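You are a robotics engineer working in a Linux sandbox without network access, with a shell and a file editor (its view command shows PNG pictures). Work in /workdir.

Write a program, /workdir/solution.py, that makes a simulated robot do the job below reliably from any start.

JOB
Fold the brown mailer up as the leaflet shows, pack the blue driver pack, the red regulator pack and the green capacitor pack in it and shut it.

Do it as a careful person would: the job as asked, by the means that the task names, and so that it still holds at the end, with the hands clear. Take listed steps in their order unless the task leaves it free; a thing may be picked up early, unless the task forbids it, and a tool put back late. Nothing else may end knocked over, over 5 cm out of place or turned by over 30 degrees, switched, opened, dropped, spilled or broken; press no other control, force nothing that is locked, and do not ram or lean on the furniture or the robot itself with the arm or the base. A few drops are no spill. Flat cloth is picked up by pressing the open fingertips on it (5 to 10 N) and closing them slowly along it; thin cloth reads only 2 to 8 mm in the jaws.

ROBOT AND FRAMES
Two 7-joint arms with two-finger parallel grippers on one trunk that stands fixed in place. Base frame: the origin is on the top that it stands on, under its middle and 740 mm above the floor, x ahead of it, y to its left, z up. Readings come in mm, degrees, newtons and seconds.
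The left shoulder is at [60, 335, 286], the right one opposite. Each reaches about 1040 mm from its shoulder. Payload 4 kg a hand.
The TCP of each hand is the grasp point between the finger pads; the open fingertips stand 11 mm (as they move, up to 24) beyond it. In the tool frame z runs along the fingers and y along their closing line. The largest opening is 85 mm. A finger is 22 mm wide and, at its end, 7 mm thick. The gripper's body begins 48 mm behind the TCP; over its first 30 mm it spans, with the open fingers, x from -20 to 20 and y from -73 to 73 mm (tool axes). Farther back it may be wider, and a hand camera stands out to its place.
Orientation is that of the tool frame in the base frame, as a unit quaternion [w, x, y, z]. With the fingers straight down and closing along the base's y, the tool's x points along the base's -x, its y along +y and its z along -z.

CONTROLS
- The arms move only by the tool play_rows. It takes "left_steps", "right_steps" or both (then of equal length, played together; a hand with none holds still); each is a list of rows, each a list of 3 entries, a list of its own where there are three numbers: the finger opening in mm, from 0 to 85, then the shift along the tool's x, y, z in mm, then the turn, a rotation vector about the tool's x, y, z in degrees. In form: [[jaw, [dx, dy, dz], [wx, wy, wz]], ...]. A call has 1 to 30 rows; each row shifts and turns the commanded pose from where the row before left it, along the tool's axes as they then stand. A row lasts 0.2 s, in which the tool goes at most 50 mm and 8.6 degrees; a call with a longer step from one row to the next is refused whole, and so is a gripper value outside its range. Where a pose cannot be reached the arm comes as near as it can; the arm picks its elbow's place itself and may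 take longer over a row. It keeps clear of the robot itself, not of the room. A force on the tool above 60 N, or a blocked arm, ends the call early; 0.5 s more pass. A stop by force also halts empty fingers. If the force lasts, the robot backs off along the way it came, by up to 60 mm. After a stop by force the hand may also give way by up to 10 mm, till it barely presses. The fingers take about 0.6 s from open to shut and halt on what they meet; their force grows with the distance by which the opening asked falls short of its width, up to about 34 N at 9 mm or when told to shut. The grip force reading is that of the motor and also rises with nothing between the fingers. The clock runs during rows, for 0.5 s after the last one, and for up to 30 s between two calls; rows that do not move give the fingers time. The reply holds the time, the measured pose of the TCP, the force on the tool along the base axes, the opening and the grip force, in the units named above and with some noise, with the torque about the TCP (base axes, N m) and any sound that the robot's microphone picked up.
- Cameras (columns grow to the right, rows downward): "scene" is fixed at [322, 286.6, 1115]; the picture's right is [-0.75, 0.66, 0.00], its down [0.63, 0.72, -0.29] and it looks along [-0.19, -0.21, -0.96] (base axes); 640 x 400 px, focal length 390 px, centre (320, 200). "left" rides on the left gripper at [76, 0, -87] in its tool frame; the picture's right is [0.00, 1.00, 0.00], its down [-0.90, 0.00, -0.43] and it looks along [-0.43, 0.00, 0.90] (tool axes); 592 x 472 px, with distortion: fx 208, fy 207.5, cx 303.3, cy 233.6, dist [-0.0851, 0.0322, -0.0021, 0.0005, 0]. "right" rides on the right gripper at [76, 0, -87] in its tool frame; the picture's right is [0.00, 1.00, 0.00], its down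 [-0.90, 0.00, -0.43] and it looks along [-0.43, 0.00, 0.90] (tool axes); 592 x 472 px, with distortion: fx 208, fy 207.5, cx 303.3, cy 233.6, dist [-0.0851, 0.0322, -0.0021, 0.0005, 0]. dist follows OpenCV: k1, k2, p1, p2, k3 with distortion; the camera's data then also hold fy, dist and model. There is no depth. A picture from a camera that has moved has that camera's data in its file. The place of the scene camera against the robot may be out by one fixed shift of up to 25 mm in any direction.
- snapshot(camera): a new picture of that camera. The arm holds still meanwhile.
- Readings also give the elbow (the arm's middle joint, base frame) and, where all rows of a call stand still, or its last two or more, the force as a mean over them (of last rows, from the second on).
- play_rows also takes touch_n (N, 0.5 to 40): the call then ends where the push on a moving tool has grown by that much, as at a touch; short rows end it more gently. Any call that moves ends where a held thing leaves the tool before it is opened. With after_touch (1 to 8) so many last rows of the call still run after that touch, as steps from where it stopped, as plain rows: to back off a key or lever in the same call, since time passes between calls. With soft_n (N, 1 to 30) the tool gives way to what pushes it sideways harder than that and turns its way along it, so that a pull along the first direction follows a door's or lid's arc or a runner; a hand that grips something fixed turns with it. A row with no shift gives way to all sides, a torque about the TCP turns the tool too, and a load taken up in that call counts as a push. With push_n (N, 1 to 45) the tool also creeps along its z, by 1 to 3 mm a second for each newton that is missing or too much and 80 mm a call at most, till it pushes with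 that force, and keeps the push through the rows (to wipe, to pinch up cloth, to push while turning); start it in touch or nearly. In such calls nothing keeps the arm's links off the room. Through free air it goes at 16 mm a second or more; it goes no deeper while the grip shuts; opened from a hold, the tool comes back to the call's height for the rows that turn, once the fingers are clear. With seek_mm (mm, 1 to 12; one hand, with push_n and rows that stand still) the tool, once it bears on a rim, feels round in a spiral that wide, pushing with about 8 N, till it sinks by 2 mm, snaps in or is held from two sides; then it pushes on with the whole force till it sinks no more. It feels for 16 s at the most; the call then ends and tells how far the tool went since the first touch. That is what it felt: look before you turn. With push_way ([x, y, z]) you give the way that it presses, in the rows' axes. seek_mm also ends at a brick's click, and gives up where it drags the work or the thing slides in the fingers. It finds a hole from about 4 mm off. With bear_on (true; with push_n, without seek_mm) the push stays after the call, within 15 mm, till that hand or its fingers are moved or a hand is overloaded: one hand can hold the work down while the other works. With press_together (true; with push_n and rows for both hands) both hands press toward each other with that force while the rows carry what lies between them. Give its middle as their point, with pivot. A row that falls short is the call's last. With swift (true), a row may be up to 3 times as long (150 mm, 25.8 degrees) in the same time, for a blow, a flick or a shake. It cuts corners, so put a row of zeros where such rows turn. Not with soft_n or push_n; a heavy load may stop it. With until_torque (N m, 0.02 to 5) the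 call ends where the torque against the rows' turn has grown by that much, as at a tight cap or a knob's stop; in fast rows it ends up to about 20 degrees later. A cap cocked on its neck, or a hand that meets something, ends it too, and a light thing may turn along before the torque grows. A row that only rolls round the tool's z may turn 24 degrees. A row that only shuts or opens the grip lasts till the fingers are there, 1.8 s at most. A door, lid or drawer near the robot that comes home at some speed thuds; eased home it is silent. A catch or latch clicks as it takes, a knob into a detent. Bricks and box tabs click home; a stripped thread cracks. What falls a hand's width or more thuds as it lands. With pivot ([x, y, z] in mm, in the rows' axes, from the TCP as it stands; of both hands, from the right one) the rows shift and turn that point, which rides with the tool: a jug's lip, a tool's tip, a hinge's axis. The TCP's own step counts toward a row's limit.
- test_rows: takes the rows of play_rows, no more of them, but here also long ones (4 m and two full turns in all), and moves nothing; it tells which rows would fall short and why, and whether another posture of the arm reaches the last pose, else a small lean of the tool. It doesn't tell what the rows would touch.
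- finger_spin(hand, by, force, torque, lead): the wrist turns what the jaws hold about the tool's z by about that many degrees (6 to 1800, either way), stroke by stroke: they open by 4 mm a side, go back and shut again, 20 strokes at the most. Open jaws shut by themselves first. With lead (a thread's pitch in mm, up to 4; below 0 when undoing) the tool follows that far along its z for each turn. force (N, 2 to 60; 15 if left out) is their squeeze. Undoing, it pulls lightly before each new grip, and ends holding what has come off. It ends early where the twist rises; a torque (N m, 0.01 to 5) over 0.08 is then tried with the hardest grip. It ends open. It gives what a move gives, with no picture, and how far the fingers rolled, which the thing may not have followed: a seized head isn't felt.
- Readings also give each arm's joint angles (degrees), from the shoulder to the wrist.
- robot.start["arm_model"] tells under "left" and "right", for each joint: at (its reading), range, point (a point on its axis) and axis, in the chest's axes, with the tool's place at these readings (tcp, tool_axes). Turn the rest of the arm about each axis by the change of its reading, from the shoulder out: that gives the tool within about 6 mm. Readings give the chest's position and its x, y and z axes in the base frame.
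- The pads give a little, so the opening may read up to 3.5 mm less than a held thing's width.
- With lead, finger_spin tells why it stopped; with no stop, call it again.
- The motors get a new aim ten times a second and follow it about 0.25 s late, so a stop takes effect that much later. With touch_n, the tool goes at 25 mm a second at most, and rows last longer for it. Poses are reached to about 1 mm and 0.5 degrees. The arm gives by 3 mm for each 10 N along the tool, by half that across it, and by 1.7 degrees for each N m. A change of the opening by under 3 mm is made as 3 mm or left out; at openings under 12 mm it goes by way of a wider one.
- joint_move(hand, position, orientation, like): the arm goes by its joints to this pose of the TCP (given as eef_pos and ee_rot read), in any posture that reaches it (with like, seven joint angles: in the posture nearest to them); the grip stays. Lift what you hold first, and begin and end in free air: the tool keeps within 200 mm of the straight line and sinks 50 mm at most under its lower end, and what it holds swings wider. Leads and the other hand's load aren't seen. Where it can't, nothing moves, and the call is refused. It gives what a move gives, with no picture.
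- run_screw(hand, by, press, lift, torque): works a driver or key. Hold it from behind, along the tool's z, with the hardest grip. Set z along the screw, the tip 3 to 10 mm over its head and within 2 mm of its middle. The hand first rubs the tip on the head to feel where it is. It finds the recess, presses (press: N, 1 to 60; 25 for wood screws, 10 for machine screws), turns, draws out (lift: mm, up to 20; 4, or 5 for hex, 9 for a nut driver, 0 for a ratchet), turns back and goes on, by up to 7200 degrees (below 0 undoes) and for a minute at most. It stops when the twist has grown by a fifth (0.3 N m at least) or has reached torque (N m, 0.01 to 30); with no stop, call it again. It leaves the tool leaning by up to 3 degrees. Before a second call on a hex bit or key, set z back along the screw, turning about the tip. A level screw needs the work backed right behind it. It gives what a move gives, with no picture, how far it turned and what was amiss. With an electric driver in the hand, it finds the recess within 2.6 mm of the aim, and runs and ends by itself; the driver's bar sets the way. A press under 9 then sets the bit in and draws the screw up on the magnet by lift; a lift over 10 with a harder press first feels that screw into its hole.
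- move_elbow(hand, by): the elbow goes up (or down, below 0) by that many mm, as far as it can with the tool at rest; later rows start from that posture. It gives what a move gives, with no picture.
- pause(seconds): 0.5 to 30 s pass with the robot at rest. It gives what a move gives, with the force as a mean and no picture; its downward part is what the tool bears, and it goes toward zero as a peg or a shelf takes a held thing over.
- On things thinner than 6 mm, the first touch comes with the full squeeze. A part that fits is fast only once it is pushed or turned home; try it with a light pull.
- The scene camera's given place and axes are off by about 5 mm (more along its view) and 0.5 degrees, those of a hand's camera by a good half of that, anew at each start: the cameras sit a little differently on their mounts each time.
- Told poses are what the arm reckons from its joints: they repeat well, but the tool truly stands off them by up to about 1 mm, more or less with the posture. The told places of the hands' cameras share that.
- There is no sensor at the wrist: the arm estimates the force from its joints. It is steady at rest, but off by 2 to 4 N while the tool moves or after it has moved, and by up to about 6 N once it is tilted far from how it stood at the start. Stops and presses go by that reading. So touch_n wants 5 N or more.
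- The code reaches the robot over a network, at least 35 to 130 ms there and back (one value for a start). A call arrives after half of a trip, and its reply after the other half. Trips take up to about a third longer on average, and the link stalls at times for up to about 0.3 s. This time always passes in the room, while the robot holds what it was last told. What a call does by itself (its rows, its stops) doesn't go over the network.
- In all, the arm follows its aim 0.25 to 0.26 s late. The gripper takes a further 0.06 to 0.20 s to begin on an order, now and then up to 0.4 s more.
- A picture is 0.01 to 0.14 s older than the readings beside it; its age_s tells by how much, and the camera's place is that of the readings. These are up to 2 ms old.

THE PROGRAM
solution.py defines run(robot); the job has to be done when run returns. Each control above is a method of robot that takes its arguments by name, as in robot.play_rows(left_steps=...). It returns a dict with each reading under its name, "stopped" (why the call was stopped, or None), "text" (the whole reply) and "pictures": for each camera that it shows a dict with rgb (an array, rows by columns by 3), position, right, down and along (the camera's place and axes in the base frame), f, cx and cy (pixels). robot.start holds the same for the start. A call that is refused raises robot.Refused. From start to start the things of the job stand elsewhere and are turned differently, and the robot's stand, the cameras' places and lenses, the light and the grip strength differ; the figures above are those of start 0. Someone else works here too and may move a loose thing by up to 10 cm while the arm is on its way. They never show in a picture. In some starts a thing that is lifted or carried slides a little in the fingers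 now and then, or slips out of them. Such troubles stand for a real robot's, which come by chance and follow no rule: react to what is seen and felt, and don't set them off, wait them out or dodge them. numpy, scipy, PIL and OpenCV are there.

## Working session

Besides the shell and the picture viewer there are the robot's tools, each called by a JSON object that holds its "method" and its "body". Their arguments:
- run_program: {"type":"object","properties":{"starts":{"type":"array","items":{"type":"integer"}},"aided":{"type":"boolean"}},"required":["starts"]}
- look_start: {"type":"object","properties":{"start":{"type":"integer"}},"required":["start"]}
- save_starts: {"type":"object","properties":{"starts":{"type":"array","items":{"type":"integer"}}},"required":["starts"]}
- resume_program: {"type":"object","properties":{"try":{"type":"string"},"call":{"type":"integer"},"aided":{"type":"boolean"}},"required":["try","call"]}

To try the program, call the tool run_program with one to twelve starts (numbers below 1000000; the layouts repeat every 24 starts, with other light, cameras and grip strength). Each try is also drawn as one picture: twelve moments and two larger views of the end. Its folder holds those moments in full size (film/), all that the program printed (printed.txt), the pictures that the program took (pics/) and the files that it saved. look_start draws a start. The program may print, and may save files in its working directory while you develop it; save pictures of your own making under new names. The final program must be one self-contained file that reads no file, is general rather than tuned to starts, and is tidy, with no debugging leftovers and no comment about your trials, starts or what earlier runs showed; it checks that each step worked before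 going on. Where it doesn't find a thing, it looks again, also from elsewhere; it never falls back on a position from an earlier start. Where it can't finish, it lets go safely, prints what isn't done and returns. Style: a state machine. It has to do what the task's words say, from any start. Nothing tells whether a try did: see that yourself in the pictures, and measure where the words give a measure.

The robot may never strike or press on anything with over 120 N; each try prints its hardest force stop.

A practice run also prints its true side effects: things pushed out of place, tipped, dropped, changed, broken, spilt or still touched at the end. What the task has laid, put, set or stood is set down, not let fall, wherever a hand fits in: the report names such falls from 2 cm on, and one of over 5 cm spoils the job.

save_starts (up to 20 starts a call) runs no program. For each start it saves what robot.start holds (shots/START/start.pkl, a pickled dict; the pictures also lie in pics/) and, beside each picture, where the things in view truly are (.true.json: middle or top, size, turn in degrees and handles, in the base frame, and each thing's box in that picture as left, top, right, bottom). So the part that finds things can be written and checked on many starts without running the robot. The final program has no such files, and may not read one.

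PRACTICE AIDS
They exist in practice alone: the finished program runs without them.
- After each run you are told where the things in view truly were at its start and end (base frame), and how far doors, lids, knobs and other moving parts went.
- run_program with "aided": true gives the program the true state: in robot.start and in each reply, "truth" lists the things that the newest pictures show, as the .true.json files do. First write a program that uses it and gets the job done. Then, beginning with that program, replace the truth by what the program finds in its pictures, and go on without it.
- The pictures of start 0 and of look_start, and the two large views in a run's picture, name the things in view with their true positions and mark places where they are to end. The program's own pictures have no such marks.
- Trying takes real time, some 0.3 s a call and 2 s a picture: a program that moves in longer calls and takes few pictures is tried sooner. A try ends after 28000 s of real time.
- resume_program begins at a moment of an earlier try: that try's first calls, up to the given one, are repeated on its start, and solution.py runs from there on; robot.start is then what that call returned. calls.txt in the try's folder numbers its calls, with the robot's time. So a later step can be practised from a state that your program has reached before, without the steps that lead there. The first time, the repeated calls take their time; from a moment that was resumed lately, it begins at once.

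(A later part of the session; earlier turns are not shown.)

```bash
cd /workdir; cat dev/i_steps.py; cat dev/run.py; cat dev/go.sh dev/lg.sh dev/build.py dev/ed.py
```

```text
# ---------------------------------------------------------------- the state machine

MOST_VISITS = 14
STEPS = {"survey": "finding the things", "make_room": "clearing the work place", "front_wall": "the front wall",
         "back_wall": "the back wall", "ears": "the ears", "sides": "the side walls", "packs": "packing",
         "flap": "the tuck flap", "wings": "the lid wings", "lid": "shutting the lid"}


class Job(Bench):
    """Each state does one step or finds it done, and returns the state that follows."""

    current = "survey"

    def advance(self, state):
        self.visits[state] += 1
        self.current = state if state in STEPS else self.current
        if self.visits[state] > MOST_VISITS * (1 if state in STEPS else 2):
            return self.give_up()
        try:
            return getattr(self, state)()
        except Trouble as trouble:
            print(f"Trouble with {STEPS[self.current]}: {trouble}")
            return "recover"

    def recover(self):
        self.back_off()
        if self.current != "survey":
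            self.inspect()
            if self.fetching:
                self.find_pack(self.fetching[1].name)
                self.fetching = None
        return self.current

    def give_up(self):
        try:
            self.back_off()
        except Trouble as trouble:
            print(f"Trouble with letting go: {trouble}")
        left = list(STEPS)[list(STEPS).index(self.current):]
        print("Not done: " + ", ".join(STEPS[state] for state in left))
        return "done"

    def end_step(self, worker):
        self.rise(worker)
        self.let_go()
        return self.inspect()

    def nearer_side(self, sides):
        return max(sides, key=lambda side: side * self.place.axes[0, 0])

    def survey(self):
        """Finds the blank, which also sets the cameras right, then the packs and the free parts of the table."""
        views = self.look_everywhere(self.visits["survey"] - 1)
        for camera in self.cameras.values():
            camera.balance([view for view in views if view.camera is camera])
        blank = located(Figure(MAILER, Place(0, 0, 0), {}), views, spots(250 * EX, 900, 15), range(0, 360, 6))
        blank = fitted(blank, views, {}, list(self.cameras.values()), reaches=(4, 3, 2, 2, 1.5))
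        if not blank.borne_out(views, 0.85):
            raise Trouble("the mailer is not to be seen")
        self.place = blank.place
        missing = [name for name in PACKS if not self.see_pack(name, views, 1500)]
        if missing:
            raise Trouble(f"the {missing[0]} pack is not to be seen")
        self.room = Room.mapped(views, [blank, *[pack_figure(*pack) for pack in self.loose.items()]])
        return "make_room"

    def make_room(self):
        """Packs that lie close to the robot's posts are fetched while the blank is still flat."""
        name = next((name for name in self.loose if not self.takes(grasps(name, PACKING_TILTS))), None)
        if name is None:
            return "front_wall"
        self.set_aside(name)
        return "make_room"

    def front_wall(self):
        if self.angles["front"] > 83:
            return "back_wall"
        floor = (-2.5, -1.5, 0.0)[self.visits["front_wall"] % 3]
        way, worker = self.prepare(front_wall_ways(self.angles, floor), [{"front": a} for a in (20, 90, 150)])
        self.expect({"front": 89, ("front ear", 1): -24, ("front ear", -1): -24})
        self.follow(worker, way.work)
        self.end_step(worker)
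        return "front_wall"

    def back_wall(self):
        if self.angles["back"] > 52:
            return "ears"
        way, worker = self.prepare(back_wall_ways(), [{"back": a} for a in (8, 30, 60, 90, 130)])
        (under, fold), (grip, tipping, hold), holder = way.stages, way.holds, OTHER[worker]
        self.expect({"back": 65, "lid": -14})
        self.follow(holder, tipping, 5, 3)
        self.follow(worker, under, 20)
        self.follow(holder, grip[-1:], 5, 3)
        self.let_go()
        self.holding = {worker: under}
        self.hover(holder, self.place.poses(hold))
        self.holding = {holder: hold}
        self.follow(holder, hold, 25)
        self.follow(worker, fold, 25)
        self.end_step(worker)
        return "back_wall"

    def ears(self):
        open_ears = {side: [wall for wall in ("back", "front") if self.angles[wall + " ear", side] < 72] for side in (1, -1)}
        sides = [side for side in (1, -1) if open_ears[side]]
        if not sides:
            return "sides"
        side = self.nearer_side(sides)
        way, worker = self.prepare(ear_ways(self.angles, side, open_ears[side]))
        self.expect({(wall + " ear", side): 88 for wall in open_ears[side]})
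        for stage in way.stages:
            self.follow(worker, stage, 20)
        self.end_step(worker)
        return "ears"

    def sides(self):
        """A side whose two tabs were not heard to click is pressed home once more."""
        sides = [side for side in (1, -1) if self.angles["inner", side] != 90 or side not in self.latched]
        if not sides:
            return "packs"
        side = self.nearer_side([side for side in sides if self.angles["outer", side] > 25] or sides)
        shapes = [{("outer", side): a} for a in (10, 40, 70)] + [{"back": 90}]
        way, worker = self.prepare(side_ways(self.angles, side), shapes)
        (under, *rolling), (grip, tipping), holder = way.stages, way.holds, OTHER[worker]
        chain, clicks = [(name, side) for name in SIDE_PANELS], self.hands.clicks
        self.expect(dict.fromkeys(["front", "back", ("front ear", side), ("back ear", side), *chain], 90),
                    dict(zip(chain, (50, 56, 42)), back=75))
        self.follow(holder, tipping, 5, 2)
        self.follow(worker, under, 20)
        self.follow(holder, [grip[-1].moved((0, 0, -1))], 5, 2)
        for stage in rolling:
            self.follow(worker, stage)
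        if self.hands.clicks >= clicks + 2 or self.angles["inner", side] == 90:
            self.latched.add(side)
        self.end_step(worker)
        return "ears"

    def packs(self):
        name = next((name for name in PACKS if name not in self.packed), None)
        if name is None:
            return "flap"
        ways = [way for take in self.takes(grasps(name, PACKING_TILTS)) for way in packing_ways(take)]
        if not ways:
            self.set_aside(name)
            return "packs"
        way, hand = self.prepare(ways)
        self.pick(hand, way.take.grasp)
        self.carry(hand, self.place.poses(way.work))
        self.check_load()
        self.confirm(hand)
        self.set_down(hand, self.place.poses(way.work))
        if not self.see_packed(name, self.inspect()):
            raise Trouble(f"the {name} pack does not show in the mailer")
        self.fetching = None
        return "packs"

    def flap(self):
        if self.angles["flap"] > 55:
            return "wings"
        way, worker = self.prepare(flap_ways(self.angles))
        self.expect({"flap": 67})
        for stage in way.stages:
            self.follow(worker, stage, 20)
        self.end_step(worker)
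        return "flap"

    def wings(self):
        sides = [side for side in (1, -1) if self.angles["wing", side] < 84]
        if not sides:
            return "lid"
        side = self.nearer_side(sides)
        way, worker = self.prepare(wing_ways(self.angles, side, 154))
        self.expect({("wing", side): 91})
        self.follow(worker, way.work)
        self.end_step(worker)
        return "wings"

    def lid(self):
        if self.angles["lid"] > 84:
            print("The mailer is folded, packed and shut.")
            return "done"
        way, worker = self.prepare(lid_ways(self.angles))
        push, tuck, shut = way.stages
        self.expect({"lid": 90, "flap": 90}, {"lid": 45, "flap": 70})
        for stage in (push, tuck):
            self.check_bearing(OTHER[worker])
            self.follow(worker, stage)
        self.hands.play({worker: self.place.poses(shut)}, touch_n=14)
        self.hands.wait(7)
        self.hands.go(worker, [self.hands.aim[worker].moved((0, 0, 50), rows=8)])
        self.end_step(worker)
        return "lid"


def run(robot):
    job, state = Job(robot), "survey"
    while state != "done":
        state = job.advance(state)
# dev wrapper: logging, truth eyes, pickled states (dev only)
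import sys,os,glob,pickle,time,re,traceback,types; sys.path.insert(0,'/workdir/dev')
import numpy as np, build, rooms
S=build.load(); sys.modules['S']=S
np.set_printoptions(precision=0,suppress=True,linewidth=200)
LOG=None
def log(*a):
    global LOG
    if LOG is None: LOG=open('log.txt','w')
    print(*a,file=LOG); LOG.flush()
TN={'front wall':'front','back wall':'back','lid':'lid','tuck flap':'flap'}
for w,s in(('left',-1),('right',1)):
    for a,b in(('front ear','front ear'),('back ear','back ear'),('outer wall','outer'),('wall top','top'),('inner wall','inner'),('lid wing','wing')): TN[w+' '+a]=(b,s)
def short(k): return {'front':'F','back':'B','lid':'L','flap':'T'}[k] if isinstance(k,str) else ''.join(w[0] for w in k[0].split())+'+-'[k[1]<0]
PN={'red':'red regulator pack','green':'green capacitor pack','blue':'blue driver pack'}
class Spy:
    def __init__(s,robot):
        s.r=robot; s.tag=None; s.start=robot.start; s.Refused=robot.Refused; s.truth={}; s.fresh=set(); s.t=robot.start['t']; s.job=None; s.last={}; s.verbose=0; s.n=0; s.rep=robot.start; s.note(robot.start)
    def note(s,rep):
        s.fresh=set(); s.t=rep.get('t',s.t); s.rep={**s.rep,**rep}
        for t in rep.get('truth',[]) or []:
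            if isinstance(t,dict): s.truth[t['name']]=t; s.fresh.add(t['name'])
        for l in rep.get('text','').split('\n'):
            if any(w in l for w in('sound','heard','short','click')): log('   >>%.0f'%s.t,l[:160])
        if rep.get('stopped'): log('   stopped %.0f:'%s.t,rep['stopped'][:150])
    def box(s): t=s.truth['brown mailer']; return S.Place(t['centre'][0],t['centre'][1],t['yaw'])
    def pack(s,n): t=s.truth[PN[n]]; return S.Place(t['centre'][0],t['centre'][1],t['yaw'])
    def angles(s,fresh=False): return {v:s.truth['brown mailer '+k]['now'] for k,v in TN.items() if 'brown mailer '+k in (s.fresh if fresh else s.truth)}
    def st(s,tag,hands=True):
        if 'brown mailer' not in s.truth: log('%5.1f %s'%(s.t,tag)); return
        m=s.truth['brown mailer']; f=s.job.place if s.job and s.job.place else s.box(); R=s.rep
        hs=' '.join('%s%s F%s g%.0f'%(h[0].upper(),f.from_base(R[h+'_eef_pos']),np.array(R[h+'_wrist_force'])@f.axes,R[h+'_grip_width']) for h in S.HANDS if R[h+'_eef_pos'][2]<300) if hands else ''
        hs=re.sub(r'\s+',' ',hs.replace('.','')).replace('[ ','[')
        A=s.angles(); ch={k:v for k,v in A.items() if abs(v-getattr(s,'last',{}).get(k,0))>0.6 or not hands and abs(v)>0.6}; s.last={**getattr(s,'last',{}),**ch}
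        log('%5.1f %s'%(s.t,tag),hs,'|%s%d,%d,%d y%d t%d|'%('' if 'brown mailer' in s.fresh else '?',*m['centre'],m['yaw'],m['tilt']),' '.join('%s=%.0f'%(short(k),v) for k,v in ch.items()),*['tab%s'%np.array2string(S.on_panel(A,('inner',d),d*240,30)[::2],precision=1) for d in(1,-1) if A.get(('inner',d),0)>70 and any(k[1]==d and k[0] in('outer','top','inner') for k in ch)])
    def __getattr__(s,name):
        fn=getattr(s.__dict__['r'],name)
        def call(**k):
            try: rep=fn(**k)
            except s.Refused as e: log('   refused',name,str(e)[:200]); raise
            if name=='test_rows':
                if 'every row' not in rep['text']: log('   test',np.array(s.rep[list(k)[0][:-6]+'_joint angles']),rep['text'][:200])
                return rep
            s.note(rep)
            if name=='snapshot':
                s.n+=1; pic=rep['pictures'][k['camera']]; j=s.job
                pickle.dump(dict(pic=pic,camera=k['camera'],truth=dict(s.truth),fresh=set(s.fresh),t=s.t,tag=s.tag,belief=j and j.place and ((j.place.x,j.place.y,j.place.yaw),dict(j.angles)),cams=j and {h:(c.mount,c.table) for h,c in j.cameras.items()},reading={a:b for a,b in s.rep.items() if a.startswith(('left','right'))}),open('pic_%06.1f_%s.pkl'%(s.t,k['camera']),'wb'))
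            elif s.verbose and name!='joint_move': s.st(name[:4])
            return rep
        return call
def dplace(p,t,sym=360): return '(%+.1f %+.1f %+.1f)'%(p.x-t.x,p.y-t.y,(p.yaw-t.yaw+sym/2)%sym-sym/2)
class TruthJob(S.Job):
    # the real job, logging its beliefs against the truth
    def inspect(s):
        spy=s.hands.robot; spy.tag=('inspect',s.outcomes); hope=s.outcomes[0]; t=time.process_time(); V=super().inspect()
        if 'brown mailer' in spy.truth:
            T=spy.angles(); log('   inspect %d views %.0fs'%(len(V),time.process_time()-t),dplace(s.place,spy.box()),'sup%.2f/%d'%s.figure().support(V),' '.join('%s=%.0f%+.0f'%(short(k),T[k],s.angles[k]-T[k]) for k in T if k in hope or abs(s.angles[k]-T[k])>3),*[n+dplace(p,spy.pack(n),180) for n,p in s.loose.items() if PN[n] in spy.fresh and np.linalg.norm(p.origin-spy.pack(n).origin)>5])
        else: log('   inspect %d views'%len(V),s.place,'sup%.2f/%d'%s.figure().support(V),' '.join('%s=%.0f'%(short(k),s.angles[k]) for k in hope))
        return V
    def confirm(s,hand):
        spy=s.hands.robot; spy.tag='see'; p=s.place
        try: super().confirm(hand)
        finally:
            if 'brown mailer' in spy.truth:
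                e=np.linalg.norm(s.place.origin-spy.box().origin)
                if e>2.5 or abs(S.wrap(s.place.yaw-spy.box().yaw))>1.5 or s.place is p: log('   confirm %.0f'%spy.t,dplace(p,spy.box()),'>',dplace(s.place,spy.box()),'kept'*(s.place is p))
    def pick(s,hand,g):
        spy=s.hands.robot; spy.tag=('pack',g.name); p=s.loose[g.name]
        try: super().pick(hand,g)
        finally: log('   pick %.0f'%spy.t,g.name,hand,'tilt',g.tilt,'skew',g.skew,*([dplace(p,spy.pack(g.name),180),'>',dplace(s.loose[g.name],spy.pack(g.name),180)] if PN[g.name] in spy.truth else []),'w%.1f'%s.hands.width(hand))
    def see_packed(s,name,V):
        spy=s.hands.robot; r=super().see_packed(name,V); t=spy.truth.get(PN[name])
        log('   packed',name,r,*([s.place.from_base(t['centre']),'y%.0f'%S.wrap(t['yaw']-s.place.yaw),'t',t.get('tilt')] if t else [])); return r
    def survey(s):
        spy=s.hands.robot; spy.tag='survey'; r=super().survey()
        if 'brown mailer' in spy.truth: log('   survey',dplace(s.place,spy.box()),*[n+dplace(p,spy.pack(n),180) for n,p in s.loose.items() if PN[n] in spy.truth],'far',s.room.far)
        return r
S.print=lambda *a:(log('!!',*a),print(*a))
def _plan(s,ways,shapes=({},)):
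    t=time.process_time(); p=_plan0(s,ways,shapes)
    log('   plan %.0fs:'%(time.process_time()-t),p and ('way %d by %s'%(ways.index(p.way),p.worker),[(list(g),str(pl[-1])) for g,pl in p.drags],p.blocking)); return p
_plan0=S.Bench.plan; S.Bench.plan=_plan
def save(job,state):
    d={k:v for k,v in job.__dict__.items() if k not in('hands','holding','room')}
    if job.room and not os.path.exists('room.pkl'): pickle.dump(job.room,open('room.pkl','wb'))
    key=None
    if job.holding and len(job.holding)==1:
        (h,path),=job.holding.items()
        key=next(((h,n,k) for n in('DEEP_PINCHES','SHALLOW_PINCHES') for k,v in getattr(S,n).items() if v is path),(h,None,path))
    spy=job.hands.robot
    pickle.dump((d,key,job.hands.aim,state,spy.truth,{k:v for k,v in spy.rep.items() if k not in('pictures','arm_model')}),open('state_%06.1f.pkl'%spy.t,'wb'))
def begin(robot,cls=TruthJob,resume=None):
    spy=Spy(robot); state='survey'
    if resume:
        fs=glob.glob('/workdir/runs/%s/state_*.pkl'%resume); f=min(fs,key=lambda f:abs(float(f.split('_')[-1][:-4])-spy.t)); log('resume',f,spy.t); resume=f.split('/')[-2]
        d,key,aim,state,truth,rep=pickle.load(open(f,'rb'))
        job=cls.__new__(cls); job.__dict__.update(d); job.room=pickle.load(open('/workdir/runs/%s/room.pkl'%resume,'rb')); spy.start={**rep,**robot.start}; spy.rep=spy.start; spy.truth={**truth,**spy.truth}
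        job.hands=S.Hands(spy); job.hands.aim=aim
        st=pickle.load(open('/workdir/shots/%d/start.pkl'%job.layout,'rb')); job.arms={h:S.Arm(h,st) for h in S.HANDS}
        job.packed=set(job.packed)
        job.holding=key and {key[0]:getattr(S,key[1])[key[2]] if key[1] else key[2]}
    else:
        job=cls(spy)
        e=np.array(robot.start['left_eef_pos'])
        job.layout=min(range(24),key=lambda i:np.linalg.norm(np.array(START[i])-[*e,*robot.start['right_eef_pos']]))
    spy.job=job
    return job,state,spy
def drive(job,state,until='done',verbose=(),troubles=6):
    spy=job.hands.robot; n=0; t=-9
    while state!=until and state!='done':
        n+=state=='recover'
        if n>troubles: log('too many troubles'); break
        if spy.t>t: save(job,state); spy.st('== '+state,state=='recover'); t=spy.t
        spy.verbose=state in verbose or verbose=='all'
        try: state=job.advance(state)
        except Exception: log(traceback.format_exc()); break
    save(job,state); spy.st('== end '+state,False); return state
START=pickle.load(open('/workdir/dev/starts.pkl','rb'))
#!/bin/bash
# usage: go.sh 'begin args' 'drive args' [extra code]
cat > /workdir/solution.py <<F
import sys; sys.path.insert(0,'/workdir/dev')
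from run import *
def run(robot):
    job,state,spy=begin(robot,$1)
    $3
    drive(job,state,$2)
F
cd /workdir && python3 -c "import solution"
#!/bin/bash
# usage: lg.sh RUN_startN [from-time] ; compact log
d=$(ls -d /workdir/runs/$1*|tail -1); grep -v "stopped.*as much as was asked" $d/log.txt | awk -v t0=${2:-0} -v t1=${3:-99999} '/^ *[0-9.]+ /{t=$1+0} t>=t0 && t<=t1' | sed -E 's/ (fe|be|o)[+-]=90(\+0)?//g; s/ tab\[[^]]*\]//g; s/; the commanded pose.*//; s/ [tiw][+-]=1( |$)/ /g; s/ deg\)/)/g' | cut -c1-${W:-170}
import glob,sys,types
def source(): return ''.join(open(f).read() for f in sorted(glob.glob('/workdir/dev/[a-z]_*.py')))
def load():
    m=types.ModuleType('S'); open('/tmp/S_built.py','w').write(source()); exec(compile(source(),'/tmp/S_built.py','exec'),m.__dict__); return m
if __name__=='__main__': open('/workdir/solution.py','w').write(source())
def sub(f,a,b,n=1):
    f='/workdir/dev/'+f; s=open(f).read(); assert s.count(a)>=1,(f,a); open(f,'w').write(s.replace(a,b) if n==0 else s.replace(a,b,n))
def cut(f,a,b,new):
    f='/workdir/dev/'+f; s=open(f).read(); i=s.index(a); j=s.index(b,i) if b else len(s); open(f,'w').write(s[:i]+new+s[j:])
```

```bash
cd /workdir; cat dev/e_vision.py; cat dev/mock.py
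```

```text
# ---------------------------------------------------------------- seeing

MOUNT_DOUBT = vec(2.5, 2.5, 2.5, 0.3, 0.3, 0.3)
POST_BALLS = np.array([(0, 0, z, 55 if z < 100 else 32) for z in range(20, 700, 30)]
                      + [(60, 330 * side, z, 52) for side in (1, -1) for z in range(20, 330, 40)], float)


def gripper_balls(pose, laden):
    """Balls (x, y, z, radius) that cover a hand's fingers, and its load."""
    fingers = [(0, side * (pose.jaw / 2 + y), tip_reach(pose.jaw) - z, radius)
               for side in (1, -1) for y, z, radius in ((4, 9, 16), (5, 23, 17), (12, 41, 24))]
    balls = np.array(fingers + [(0, y, -65, 31) for y in range(-56, 57, 28)] + [(0, 0, 12, 56)] * laden)
    return np.column_stack([pose.at + balls[:, :3] @ pose.axes.T, balls[:, 3]])


def ramp(values, start, end):
    return np.clip((values - start) / (end - start), 0, 1)


def tints(rgb):
    """Red and blue against green, on a scale that shade does not change."""
    logs = np.log(np.float32(rgb) + 6)
    return logs[..., ::2] - logs[..., 1:2]


# How much a pixel looks like each thing, by its red and blue tints against the table's.
LIKENESS = {
    "table": lambda r, b: ramp(np.hypot(r, b), 0.15, 0.07),
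    "floor": lambda r, b: ramp(b - r, -0.12, -0.04) * ramp(b, 0.08, 0.15),
    "card": lambda r, b: ramp(r, 0.08, 0.32) * ramp(b, 0.12, 0.0),
    "pack": lambda r, b: ramp(np.hypot(r, b), 0.05, 0.2) * ramp(np.hypot(r - 0.39, b + 0.09), 0.05, 0.2),
    "red": lambda r, b: ramp(r, 0.35, 0.65) * ramp(b, -0.1, 0.0),
    "green": lambda r, b: ramp(r + b, -0.08, -0.28) * ramp(r, 0.15, 0.0),
    "pale green": lambda r, b: ramp(r, 0.2, 0.08) * ramp(r + b, 0.25, 0.1),
    "blue": lambda r, b: ramp(b - r, 0.1, 0.3) * ramp(b, 0.15, 0.3),
}


class Camera:
    """What the survey finds out about a hand's camera: how it sits off its given place, and the table's tints."""

    def __init__(self):
        self.mount, self.table = np.zeros(6), None

    def balance(self, views):
        red, blue = np.vstack([view.tints[view.clear] for view in views]).T
        green = (red < -0.1) & (red + blue < -0.28)
        self.table = np.float32([np.median(red[green]), np.median(blue[green])])


class View:
    """One picture, halved if it is taken from close by; what the balls (x, y, z, radius) hide is left out."""

    def __init__(self, picture, camera, balls):
        scale = 0.5 if picture["position"][2] < 290 else 1.0
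        rgb = cv2.resize(np.float32(picture["rgb"]), None, fx=scale, fy=scale, interpolation=cv2.INTER_AREA)
        self.camera, self.images, self.dimmest = camera, {"rgb": rgb}, 20 * scale
        self.tints = cv2.GaussianBlur(tints(rgb), (3, 3), 0.6)
        self.given = np.array(picture["position"], float), np.array([picture[k] for k in ("right", "down", "along")], float)
        self.focal, self.centre = scale * vec(picture["f"], picture["fy"]), scale * (vec(picture["cx"], picture["cy"]) + 0.5) - 0.5
        self.dist = np.array(picture["dist"], float)
        rows, columns = self.tints.shape[:2]
        pixels = np.stack(np.meshgrid(np.arange(1.5, columns, 4), np.arange(1.5, rows, 4)), -1)
        rays = cv2.undistortPoints(((pixels - self.centre) / self.focal).reshape(-1, 1, 2), np.eye(3), self.dist)[:, 0]
        rays = np.column_stack([rays, np.ones(len(rays))])
        centres = (balls[:, :3] - self.given[0]) @ self.given[1].T
        ahead = np.maximum(rays / np.linalg.norm(rays, axis=1, keepdims=True) @ centres.T, 0)
        clear = (dot(centres, centres) - ahead ** 2 > balls[:, 3] ** 2).all(1)
        self.clear = clear.reshape(pixels.shape[:2]).repeat(4, 0).repeat(4, 1)[:rows, :columns]

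    def frame(self):
        (origin, axes), mount = self.given, self.camera.mount
        return origin + mount[:3] @ axes, cv2.Rodrigues(np.radians(mount[3:]))[0] @ axes

    def project(self, points):
        origin, axes = self.frame()
        x, y, z = np.moveaxis((points - origin.astype(points.dtype)) @ axes.T.astype(points.dtype), -1, 0)
        x, y = (np.clip(t / np.maximum(z, 1), -2.5, 2.5) for t in (x, y))
        (k1, k2, p1, p2, k3), square = self.dist.tolist(), x * x + y * y
        scale = 1 + square * (k1 + square * (k2 + square * k3)) + 2 * (p1 * y + p2 * x)
        return np.stack([x * scale + p2 * square, y * scale + p1 * square], -1) * self.focal + self.centre

    def image(self, kind):
        """The picture, or its likeness to a kind of thing; that is not a number where the view is hidden."""
        if kind not in self.images:
            likeness = LIKENESS[kind](*np.moveaxis(self.tints - self.camera.table, -1, 0))
            self.images[kind] = np.float32(np.where(self.clear & (self.images["rgb"][..., 1] > self.dimmest), likeness, np.nan))
        return self.images[kind]

    def sample(self, kind, pixels):
        flat = np.float32(pixels).reshape(-1, 2)
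        padded = np.pad(flat, ((0, 1000 - len(flat) % 1000), (0, 0))).reshape(-1, 1000, 2)
        values = cv2.remap(self.image(kind), padded, None, cv2.INTER_LINEAR, borderValue=np.nan)
        return values.reshape(-1, *values.shape[2:])[:len(flat)].reshape(*pixels.shape[:-1], *values.shape[2:])


def seen_as(kind, views, points):
    """For each view, how much the points look like that kind of thing."""
    return np.array([view.sample(kind, view.project(np.float32(points))) for view in views])


def mean_seen(values, axis, unseen=0.0):
    known = np.isfinite(values)
    return (np.where(known, values, 0).sum(axis) + 0.2 * unseen) / (known.sum(axis) + 0.2)


class Body:
    """A thing folded from flat panels, with points along all their edges. `colour` tells it from other things
    and `kind` from its background; `core` are points that lie on it however it is turned."""

    def __init__(self, panels, kind, colour, core, step):
        self.panels, self.kind, self.colour, self.core, self.step = panels, kind, colour, np.array(core, float), step
        self.sheet, rows = np.full((700, 700), 255, np.uint8), []
        for index, (_, _, _, outline) in enumerate(panels.values()):
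            corners = np.array(outline, float)
            cv2.fillPoly(self.sheet, [np.int32(np.rint(corners[:, ::-1])) + 350], index)
            sense = np.sign(cv2.contourArea(np.float32(corners), oriented=True))
            for a, b in zip(corners, np.roll(corners, -1, 0)):
                count, out = round(np.linalg.norm(b - a) / step), sense * np.cross(unit([*(b - a), 0]), EZ)
                rows += [[index, *(a + (i + 0.5) / count * (b - a)), CARD / 2, *out] for i in range(count)]
        rows = np.array(rows)
        self.panel, self.points, self.out = rows[:, 0].astype(int), rows[:, 1:4], rows[:, 4:]


class Figure:
    """A body at a place and with its creases at given angles."""

    def __init__(self, body, place, angles):
        self.body, self.place, self.angles = body, place, angles
        axes, shifts = zip(*panel_frames(angles, body.panels).values())
        self.axes, self.shifts = place.axes @ np.array(axes), place.to_base(shifts)
        self.points = np.einsum("nij,nj->ni", self.axes[body.panel], body.points) + self.shifts[body.panel]
        self.out = np.einsum("nij,nj->ni", self.axes[body.panel], body.out)
        self.normals = self.axes[body.panel, :, 2]

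    def cast(self, origin, points):
        """The distance from `origin` to the first panel on the way to each point, and that panel's number."""
        rays = (points - origin) / np.linalg.norm(points - origin, axis=1, keepdims=True) @ self.axes
        start = (origin - self.shifts)[:, None] @ self.axes
        depth = (CARD / 2 - start[..., 2]) / np.where(np.abs(rays[..., 2]) > 1e-6, rays[..., 2], 1e-6)
        i, j = (np.clip(start[..., k] + depth * rays[..., k] + 350.5, 0, 699).astype(int) for k in (0, 1))
        depth[self.body.sheet[i, j] != np.arange(len(depth))[:, None]] = np.inf
        return depth.min(0), depth.argmin(0)

    def cover(self, view):
        """The pixels within the figure that look like it, less those that do not."""
        mask = np.zeros(view.clear.shape, np.uint8)
        for pixels in np.split(view.project(self.points), np.flatnonzero(np.diff(self.body.panel)) + 1):
            cv2.fillPoly(mask, [np.int32(8 * pixels)], 1, shift=3)
        return np.nansum(2 * view.image(self.body.kind)[mask > 0] - 1)

    def score(self, views, reach=1.5):
        """How well the pictures bear the figure out: what speaks for it less what speaks against."""
        return sum(Edges(self, view, reach).score() + 0.03 * self.cover(view) for view in views)

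    def support(self, views):
        """The share of its outline that the pictures show where it should be, and how much of it is in sight."""
        edges = [Edges(self, view, 2.0) for view in views]
        found = np.concatenate([e.strength[e.outline] for e in edges])
        return (found > 0.3).sum() / (len(found) + 1e-9), len(found)

    def borne_out(self, views, share):
        found, count = self.support(views)
        return found >= share and count >= 25

    def colourful(self, views):
        """Whether its colour shows on it."""
        points = (self.points - 2 * self.body.step * self.out)[self.points[:, 2] >= self.points[:, 2].max() - 0.1]
        return mean_seen(seen_as(self.body.colour, views, points), None) > 0.15


class Edges:
    """The edges of a figure that one view should show, each matched with the likeliest edge in the
    picture within `reach` pixels. Edges between two of its own panels count less than its outline."""

    def __init__(self, figure, view, reach):
        origin, self.view = view.frame()[0], view
        far = np.linalg.norm(figure.points - origin, axis=1)
        sight = (figure.points - origin) / far[:, None]
        facing = dot(figure.normals, sight)
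        across = figure.out * np.abs(facing)[:, None] - figure.normals * (dot(figure.out, sight) * np.sign(facing))[:, None]
        across /= np.linalg.norm(across, axis=1, keepdims=True) + 1e-9
        rim = across * (CARD / 2 * np.abs(dot(figure.normals, across)))[:, None]
        beyond, neighbour = figure.cast(origin, figure.points + rim + across * (2 * far / view.focal[0])[:, None])
        rim = np.where(np.isinf(beyond)[:, None], rim, -CARD / 2 * np.sign(facing)[:, None] * figure.normals)
        kept = np.flatnonzero((figure.cast(origin, figure.points - 1.5 * figure.out)[1] == figure.body.panel) & (beyond > far - 10)
                              & ((beyond > far + 10) | (np.abs(dot(figure.axes[neighbour, :, 2], figure.normals)) < 0.8)))
        points = figure.points[kept] + rim[kept]
        pixels = view.project(points)
        along = view.project(points + np.cross(figure.normals, figure.out)[kept]) - pixels
        ways = along[:, ::-1] * (1, -1) / (np.linalg.norm(along, axis=1, keepdims=True) + 1e-9)
        ways *= np.sign(((view.project(points + across[kept]) - pixels) * ways).sum(1, keepdims=True))
        offsets = np.arange(-reach - 2, reach + 2.1, 0.5)
        lines = pixels[:, None] + offsets[:, None] * ways[:, None]
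        like = view.sample(figure.body.kind, lines)
        seen = np.isfinite(like).all(1)
        like, rgb, outline = like[seen], view.sample("rgb", lines[seen]), np.isinf(beyond[kept[seen]])
        step = rgb[:, 4:-2] - rgb[:, 2:-4]
        contrast = np.sqrt(dot(step, step)) / (rgb[:, 3:-3].mean(2) + 40)
        if figure.body is MAILER:
            redness = rgb[outline, :, 0] - rgb[outline, :, 1]
            contrast[outline] = (redness[:, 1:-5] - redness[:, 5:-1]) / 70
        likely = np.where(outline[:, None], ramp(like[:, :-6] - like[:, 6:], 0, 0.6), like[:, :-6])
        response = contrast * likely
        peak = 1 + (response[:, 1:-1] * (1 - 0.5 * (offsets[4:-4] / reach) ** 2)).argmax(1)
        low, mid, high = (contrast[np.arange(len(peak)), peak + k] for k in (-1, 0, 1))
        self.offset = offsets[peak + 3] + 0.5 * np.clip((high - low) / np.maximum(2 * (2 * mid - low - high), 1e-3), -1, 1)
        self.strength = ramp(mid, 0.03, 0.18) * likely[np.arange(len(peak)), peak]
        self.index, self.rim, self.ways, self.outline = kept[seen], rim[kept[seen]], ways[seen], outline
        self.pixels = pixels[seen] + self.offset[:, None] * self.ways
        self.reach, self.worth = reach, np.where(outline, 1.0, 0.4)

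    def score(self):
        return self.worth @ (self.strength * (1 - 0.3 * (self.offset / self.reach) ** 2) - 0.4)

    def misses(self, figure):
        return ((self.view.project(figure.points[self.index] + self.rim) - self.pixels) * self.ways).sum(1)


def fitted(figure, views, doubts, cameras=(), reaches=(6, 4, 3, 2, 2), place_doubt=10.0):
    """Moves a figure onto the edges in the pictures. `doubts` says by how many degrees each of the creases that
    may change could be off; the mounts of `cameras` are fitted along with it."""
    def figure_of(values):
        for camera, mount in zip(cameras, values[3 + len(doubts):].reshape(-1, 6)):
            camera.mount = mount
        return Figure(figure.body, Place(*values[:3]), {**figure.angles, **dict(zip(doubts, values[3:]))})

    def misses(values):
        moved = figure_of(values)
        return np.concatenate([e.misses(moved) for e in edges])

    values = start = np.concatenate([[figure.place.x, figure.place.y, figure.place.yaw],
                                     [figure.angles[name] for name in doubts], *[camera.mount for camera in cameras]])
    doubt = np.concatenate([place_doubt * vec(1, 1, 0.6), list(doubts.values()), *[MOUNT_DOUBT for _ in cameras]])
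    for reach in reaches:
        moved = figure_of(values)
        edges = [Edges(moved, view, reach) for view in views]
        miss, trust = misses(values), np.concatenate([e.strength * e.worth ** 2 for e in edges])
        slopes = np.column_stack([(misses(values + step) - miss) / 0.05 for step in 0.05 * np.eye(len(values))])
        change = np.zeros(len(values))
        for _ in range(4):
            weighted = slopes.T * trust / (1 + ((miss + slopes @ change) / (0.35 * reach)) ** 2)
            change = -np.linalg.solve(weighted @ slopes + np.diag(doubt ** -2), weighted @ miss + (values - start) / doubt ** 2)
        values = values + change
    return figure_of(values)


def located(figure, views, centres, turns):
    """The figure at the best of these centres and turns, fitted to the pictures."""
    body, local = figure.body, Figure(figure.body, Place(0, 0, 0), figure.angles)
    inside, outside = local.points - 2 * body.step * local.out, local.points + 3 * body.step * local.out
    outside = outside[cKDTree(np.vstack([local.points, inside])[:, :2]).query(outside[:, :2])[0] > 2.8 * body.step]
    inside, outside = (points[::len(points) // 70 + 1] for points in (inside, outside))
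    centres = centres[np.argsort(-mean_seen(seen_as(body.colour, views, centres[:, None] + body.core), (0, 2)))[:250]]
    sites = Sites([(x, y, yaw) for x, y, _ in centres for yaw in turns])
    worth = (mean_seen(mean_seen(seen_as(body.colour, views, sites.points(inside)), 0, 0.3), 1)
             - 0.6 * mean_seen(mean_seen(seen_as(body.kind, views, sites.points(outside)), 0, 0.3), 1))
    figures = []
    for _ in range(5):
        row = sites.rows[worth.argmax()]
        figures.append(fitted(Figure(body, Place(*row), figure.angles), views, {}, reaches=(8, 6, 4, 3, 2)))
        worth[(np.abs(sites.rows[:, :2] - row[:2]).max(1) < 25) & (np.abs(wrap(sites.rows[:, 2] - row[2])) < 25)] = -1
    return max(figures, key=lambda found: found.score(views, 2.0))


def loose_creases(angles):
    """The creases that have been bent and are not held square by a rolled side wall."""
    rolled = [side for side in (1, -1) if angles["inner", side] == 90]
    held = [*product(("front ear", "back ear", *SIDE_PANELS), rolled), *["front"] * (len(rolled) == 2)]
    return [name for name, angle in angles.items() if angle != 0 and name not in held]


def squared(angles):
    """The angles with those that a rolled side wall fixes set square."""
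    rolled = [side for side in (1, -1) if angles["outer", side] > 80 and sum(angles[name, side] for name in SIDE_PANELS) > 255]
    return {**angles, **dict.fromkeys(product(("front ear", "back ear", *SIDE_PANELS), rolled), 90.0)}


def unfolded(figure, views, outcomes):
    """The mailer after a step. Each outcome is a guess at the creases that the step bends, the first being the
    hoped one; they are tried over their whole range, though leaving the hope takes some evidence."""
    def bent(trial, angles):
        return Figure(MAILER, trial.place, {**trial.angles, **angles})

    def worth(trial, reach):
        doubt = sum(min(abs(trial.angles[name] - angle) / 5, 5) for name, angle in outcomes[0].items())
        return trial.score(views, reach) - doubt + 5 * min(trial.points[:, 2].min() + 3, 0)

    figures = []
    for outcome in outcomes:
        trial = fitted(bent(figure, outcome), views, {}, reaches=(6, 4), place_doubt=1.0)
        loose = loose_creases({**trial.angles, **{name: angle or 1 for name, angle in outcome.items()}})
        for name in 2 * [name for name in outcome if name in loose and name[0] not in SIDE_PANELS]:
            trial = max((bent(trial, {name: angle}) for angle in range(-40, 126, 5)), key=lambda t: worth(t, 3.0))
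        doubts = {name: 8.0 if name in outcome else 3.0 for name in loose}
        figures.append(fitted(trial, views, doubts, reaches=(4, 3, 2, 2)))
    return max(figures, key=lambda trial: worth(trial, 1.5))


MAILER = Body(PANELS, "card", "card", [(r * cos(a), r * sin(a), CARD) for a in range(0, 360, 30) for r in (50, 115)], 7)
CARTONS = {name: Body(carton_panels(size), "pack", name, [(12 * cos(a), 12 * sin(a), size[2]) for a in range(0, 360, 90)], 4)
           for name, size in PACKS.items()}


def pack_figure(name, place):
    return Figure(CARTONS[name], place, dict.fromkeys(CARTONS[name].panels, 90.0))
# kinematic stand-in for the robot: tests planning and code paths offline (dev only)
import sys,os,json,glob,pickle,time; sys.path.insert(0,'/workdir/dev')
os.environ['OMP_NUM_THREADS']=os.environ['OPENBLAS_NUM_THREADS']='1'
import numpy as np, build, rooms
from scipy.spatial.transform import Rotation as Ro
S=build.load(); S.print=lambda *a:0
EXTRA={3:{'red':(230,180,20)},16:{'red':(250,330,40)},22:{'green':(150,-470,30)}}
class Mock:
    class Refused(Exception): pass
    def __init__(s,i):
        s.start=pickle.load(open(f'/workdir/shots/{i}/start.pkl','rb')); s.r=dict(s.start); s.arms={h:S.Arm(h,s.start) for h in S.HANDS}; s.job=None; s.calls=0; s.notes=[]
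    def set(s,h,at,R,jaw,q=None):
        x,y,z,w=Ro.from_matrix(R).as_quat(); s.r[h+'_eef_pos']=at; s.r[h+'_ee_rot']=[w,x,y,z]
        sl,j,e,_=s.arms[h].follow(at[None,None],R[None,None]); s.r[h+'_joint angles']=j[0,0]; s.r[h+'_elbow']=e[0,0]
        if jaw is not None:
            w=max(jaw,3)
            if s.job.grasp and jaw==0: w=s.job.grasp.width-1
            s.r[h+'_grip_width']=w
        return sl[0]
    def get(s,h):
        w,x,y,z=s.r[h+'_ee_rot']; return np.array(s.r[h+'_eef_pos'],float),Ro.from_quat([x,y,z,w]).as_matrix()
    def rep(s,dt): s.r['t']+=dt; s.calls+=1; return {**s.r,'stopped':None,'text':''}
    def play_rows(s,left_steps=None,right_steps=None,**k):
        for h,rows in(('left',left_steps),('right',right_steps)):
            if rows:
                at,R=s.get(h); n=len(rows); assert n<=30
                for jaw,d,w in rows:
                    assert np.linalg.norm(d)<=50 and np.linalg.norm(w)<=(24 if np.linalg.norm(d)<1e-6 and np.hypot(w[0],w[1])<1e-6 else 8.6) and 0<=jaw<=85,(jaw,d,w)
                    at=at+R@d; R=R@Ro.from_rotvec(w,degrees=True).as_matrix()
                if s.set(h,at,R,jaw)<0: s.notes.append('SLACK')
        return s.rep(0.2*n+0.5)
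    def joint_move(s,hand,position,orientation,like):
        w,x,y,z=orientation; dt=np.abs(np.array(like)-s.r[hand+'_joint angles']).max()/20+1
        s.set(hand,np.array(position),Ro.from_quat([x,y,z,w]).as_matrix(),None); s.r[hand+'_joint angles']=np.array(like); return s.rep(dt)
    def snapshot(s,camera): return {'pictures':{camera:None},'text':''}
    def test_rows(s,**k): return {'text':''}
    def pause(s,seconds): return s.rep(seconds)
class MockJob(S.Job):
    grasp=None
    def view(s,h): s.hands.look(h)
    def confirm(s,*a,**k): pass
    def check_bearing(s,*a): pass
    def see_pack(s,*a,**k): return True
    def see_packed(s,n,v): del s.loose[n]; s.packed.add(n); return True
    def inspect(s):
        if len(s.look_at(s.place.origin,40))<2: s.out+='(1view)'
        R=s.rng; s.angles.update({k:v if v==90 else v+R.normal()*(4 if k=='back' else 2) for k,v in s.outcomes[0].items()}); s.outcomes=[{}]
        s.place=S.Place(s.place.x+2*R.normal(),s.place.y+2*R.normal(),s.place.yaw+R.normal())
        s.latched={d for d in(1,-1) if s.angles['inner',d]==90}
    def pick(s,h,g): s.grasp=g; super().pick(h,g)
    def set_down(s,h,p,*a): super().set_down(h,p,*a); s.grasp=None
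    def set_aside(s,name,*a):
        super().set_aside(name,*a); p=s.loose[name]; s.out+='[%s>%.0f,%.0f]'%(name[0],p.x,p.y)
    def carry_path(s,*a):
        r=super().carry_path(*a); s.out+='J' if r is None else 'H' if max(p.at[2] for p in r)>200 else ''; return r
    def plan(s,ways,shapes=({},)):
        p=super().plan(ways,shapes)
        if p and not p.blocking:
            q=p.drags[-1][1][-1] if p.drags else s.place
            s.out+=' %s:%s%d'%(s.state[:2],p.worker[0],ways.index(p.way))+('*%d(%.0f,%.0f,%.0f)'%(len(p.drags),q.x,q.y,S.wrap(q.yaw)) if p.drags else '')
        return p
def setup(i):
    R=np.random.default_rng(i); i%=24
    T={}
    for f in glob.glob(f'/workdir/shots/{i}/pics/*.true.json'):
        for t in json.load(open(f))['things']: T[t['name']]=t
    P=lambda t:S.Place(t['centre'][0]+R.normal(),t['centre'][1]+R.normal(),t['yaw']+0.4*R.normal())
    m=Mock(i); j=MockJob(m); m.job=j; j.room=rooms.room(S,i)
    if os.path.exists(f'/workdir/tmp/room{i}.pkl'): j.room.__dict__.update(pickle.load(open(f'/workdir/tmp/room{i}.pkl','rb')))
    j.place=P(T['brown mailer']); j.out=''; j.rng=R
    j.loose={n.split()[0]:P(t) for n,t in T.items() if n.endswith('pack') and 'goal' not in n}; j.loose.update({k:S.Place(*v) for k,v in EXTRA.get(i,{}).items()})
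    return m,j
def sim(i,until=os.environ.get("UNTIL","done")):
    m,j=setup(i); j.state='make_room'; t=time.process_time()
    try:
        j.look_everywhere(0)
        for n in range(40):
            if j.state in('done',until): break
            j.state=getattr(j,j.state)()
            if len(j.out)>330: break
    except S.Trouble as e: j.out+=' TROUBLE(%s) %s'%(j.state,e)
    print('%2d t=%.0f calls=%d cpu=%.0f'%(i,m.r['t'],m.calls,time.process_time()-t),j.out,*set(m.notes),flush=True)
if __name__=='__main__':
    from multiprocessing import Pool
    L=[int(a) for a in sys.argv[1:]] or range(24)
    Pool(2).map(sim,L,1)
```

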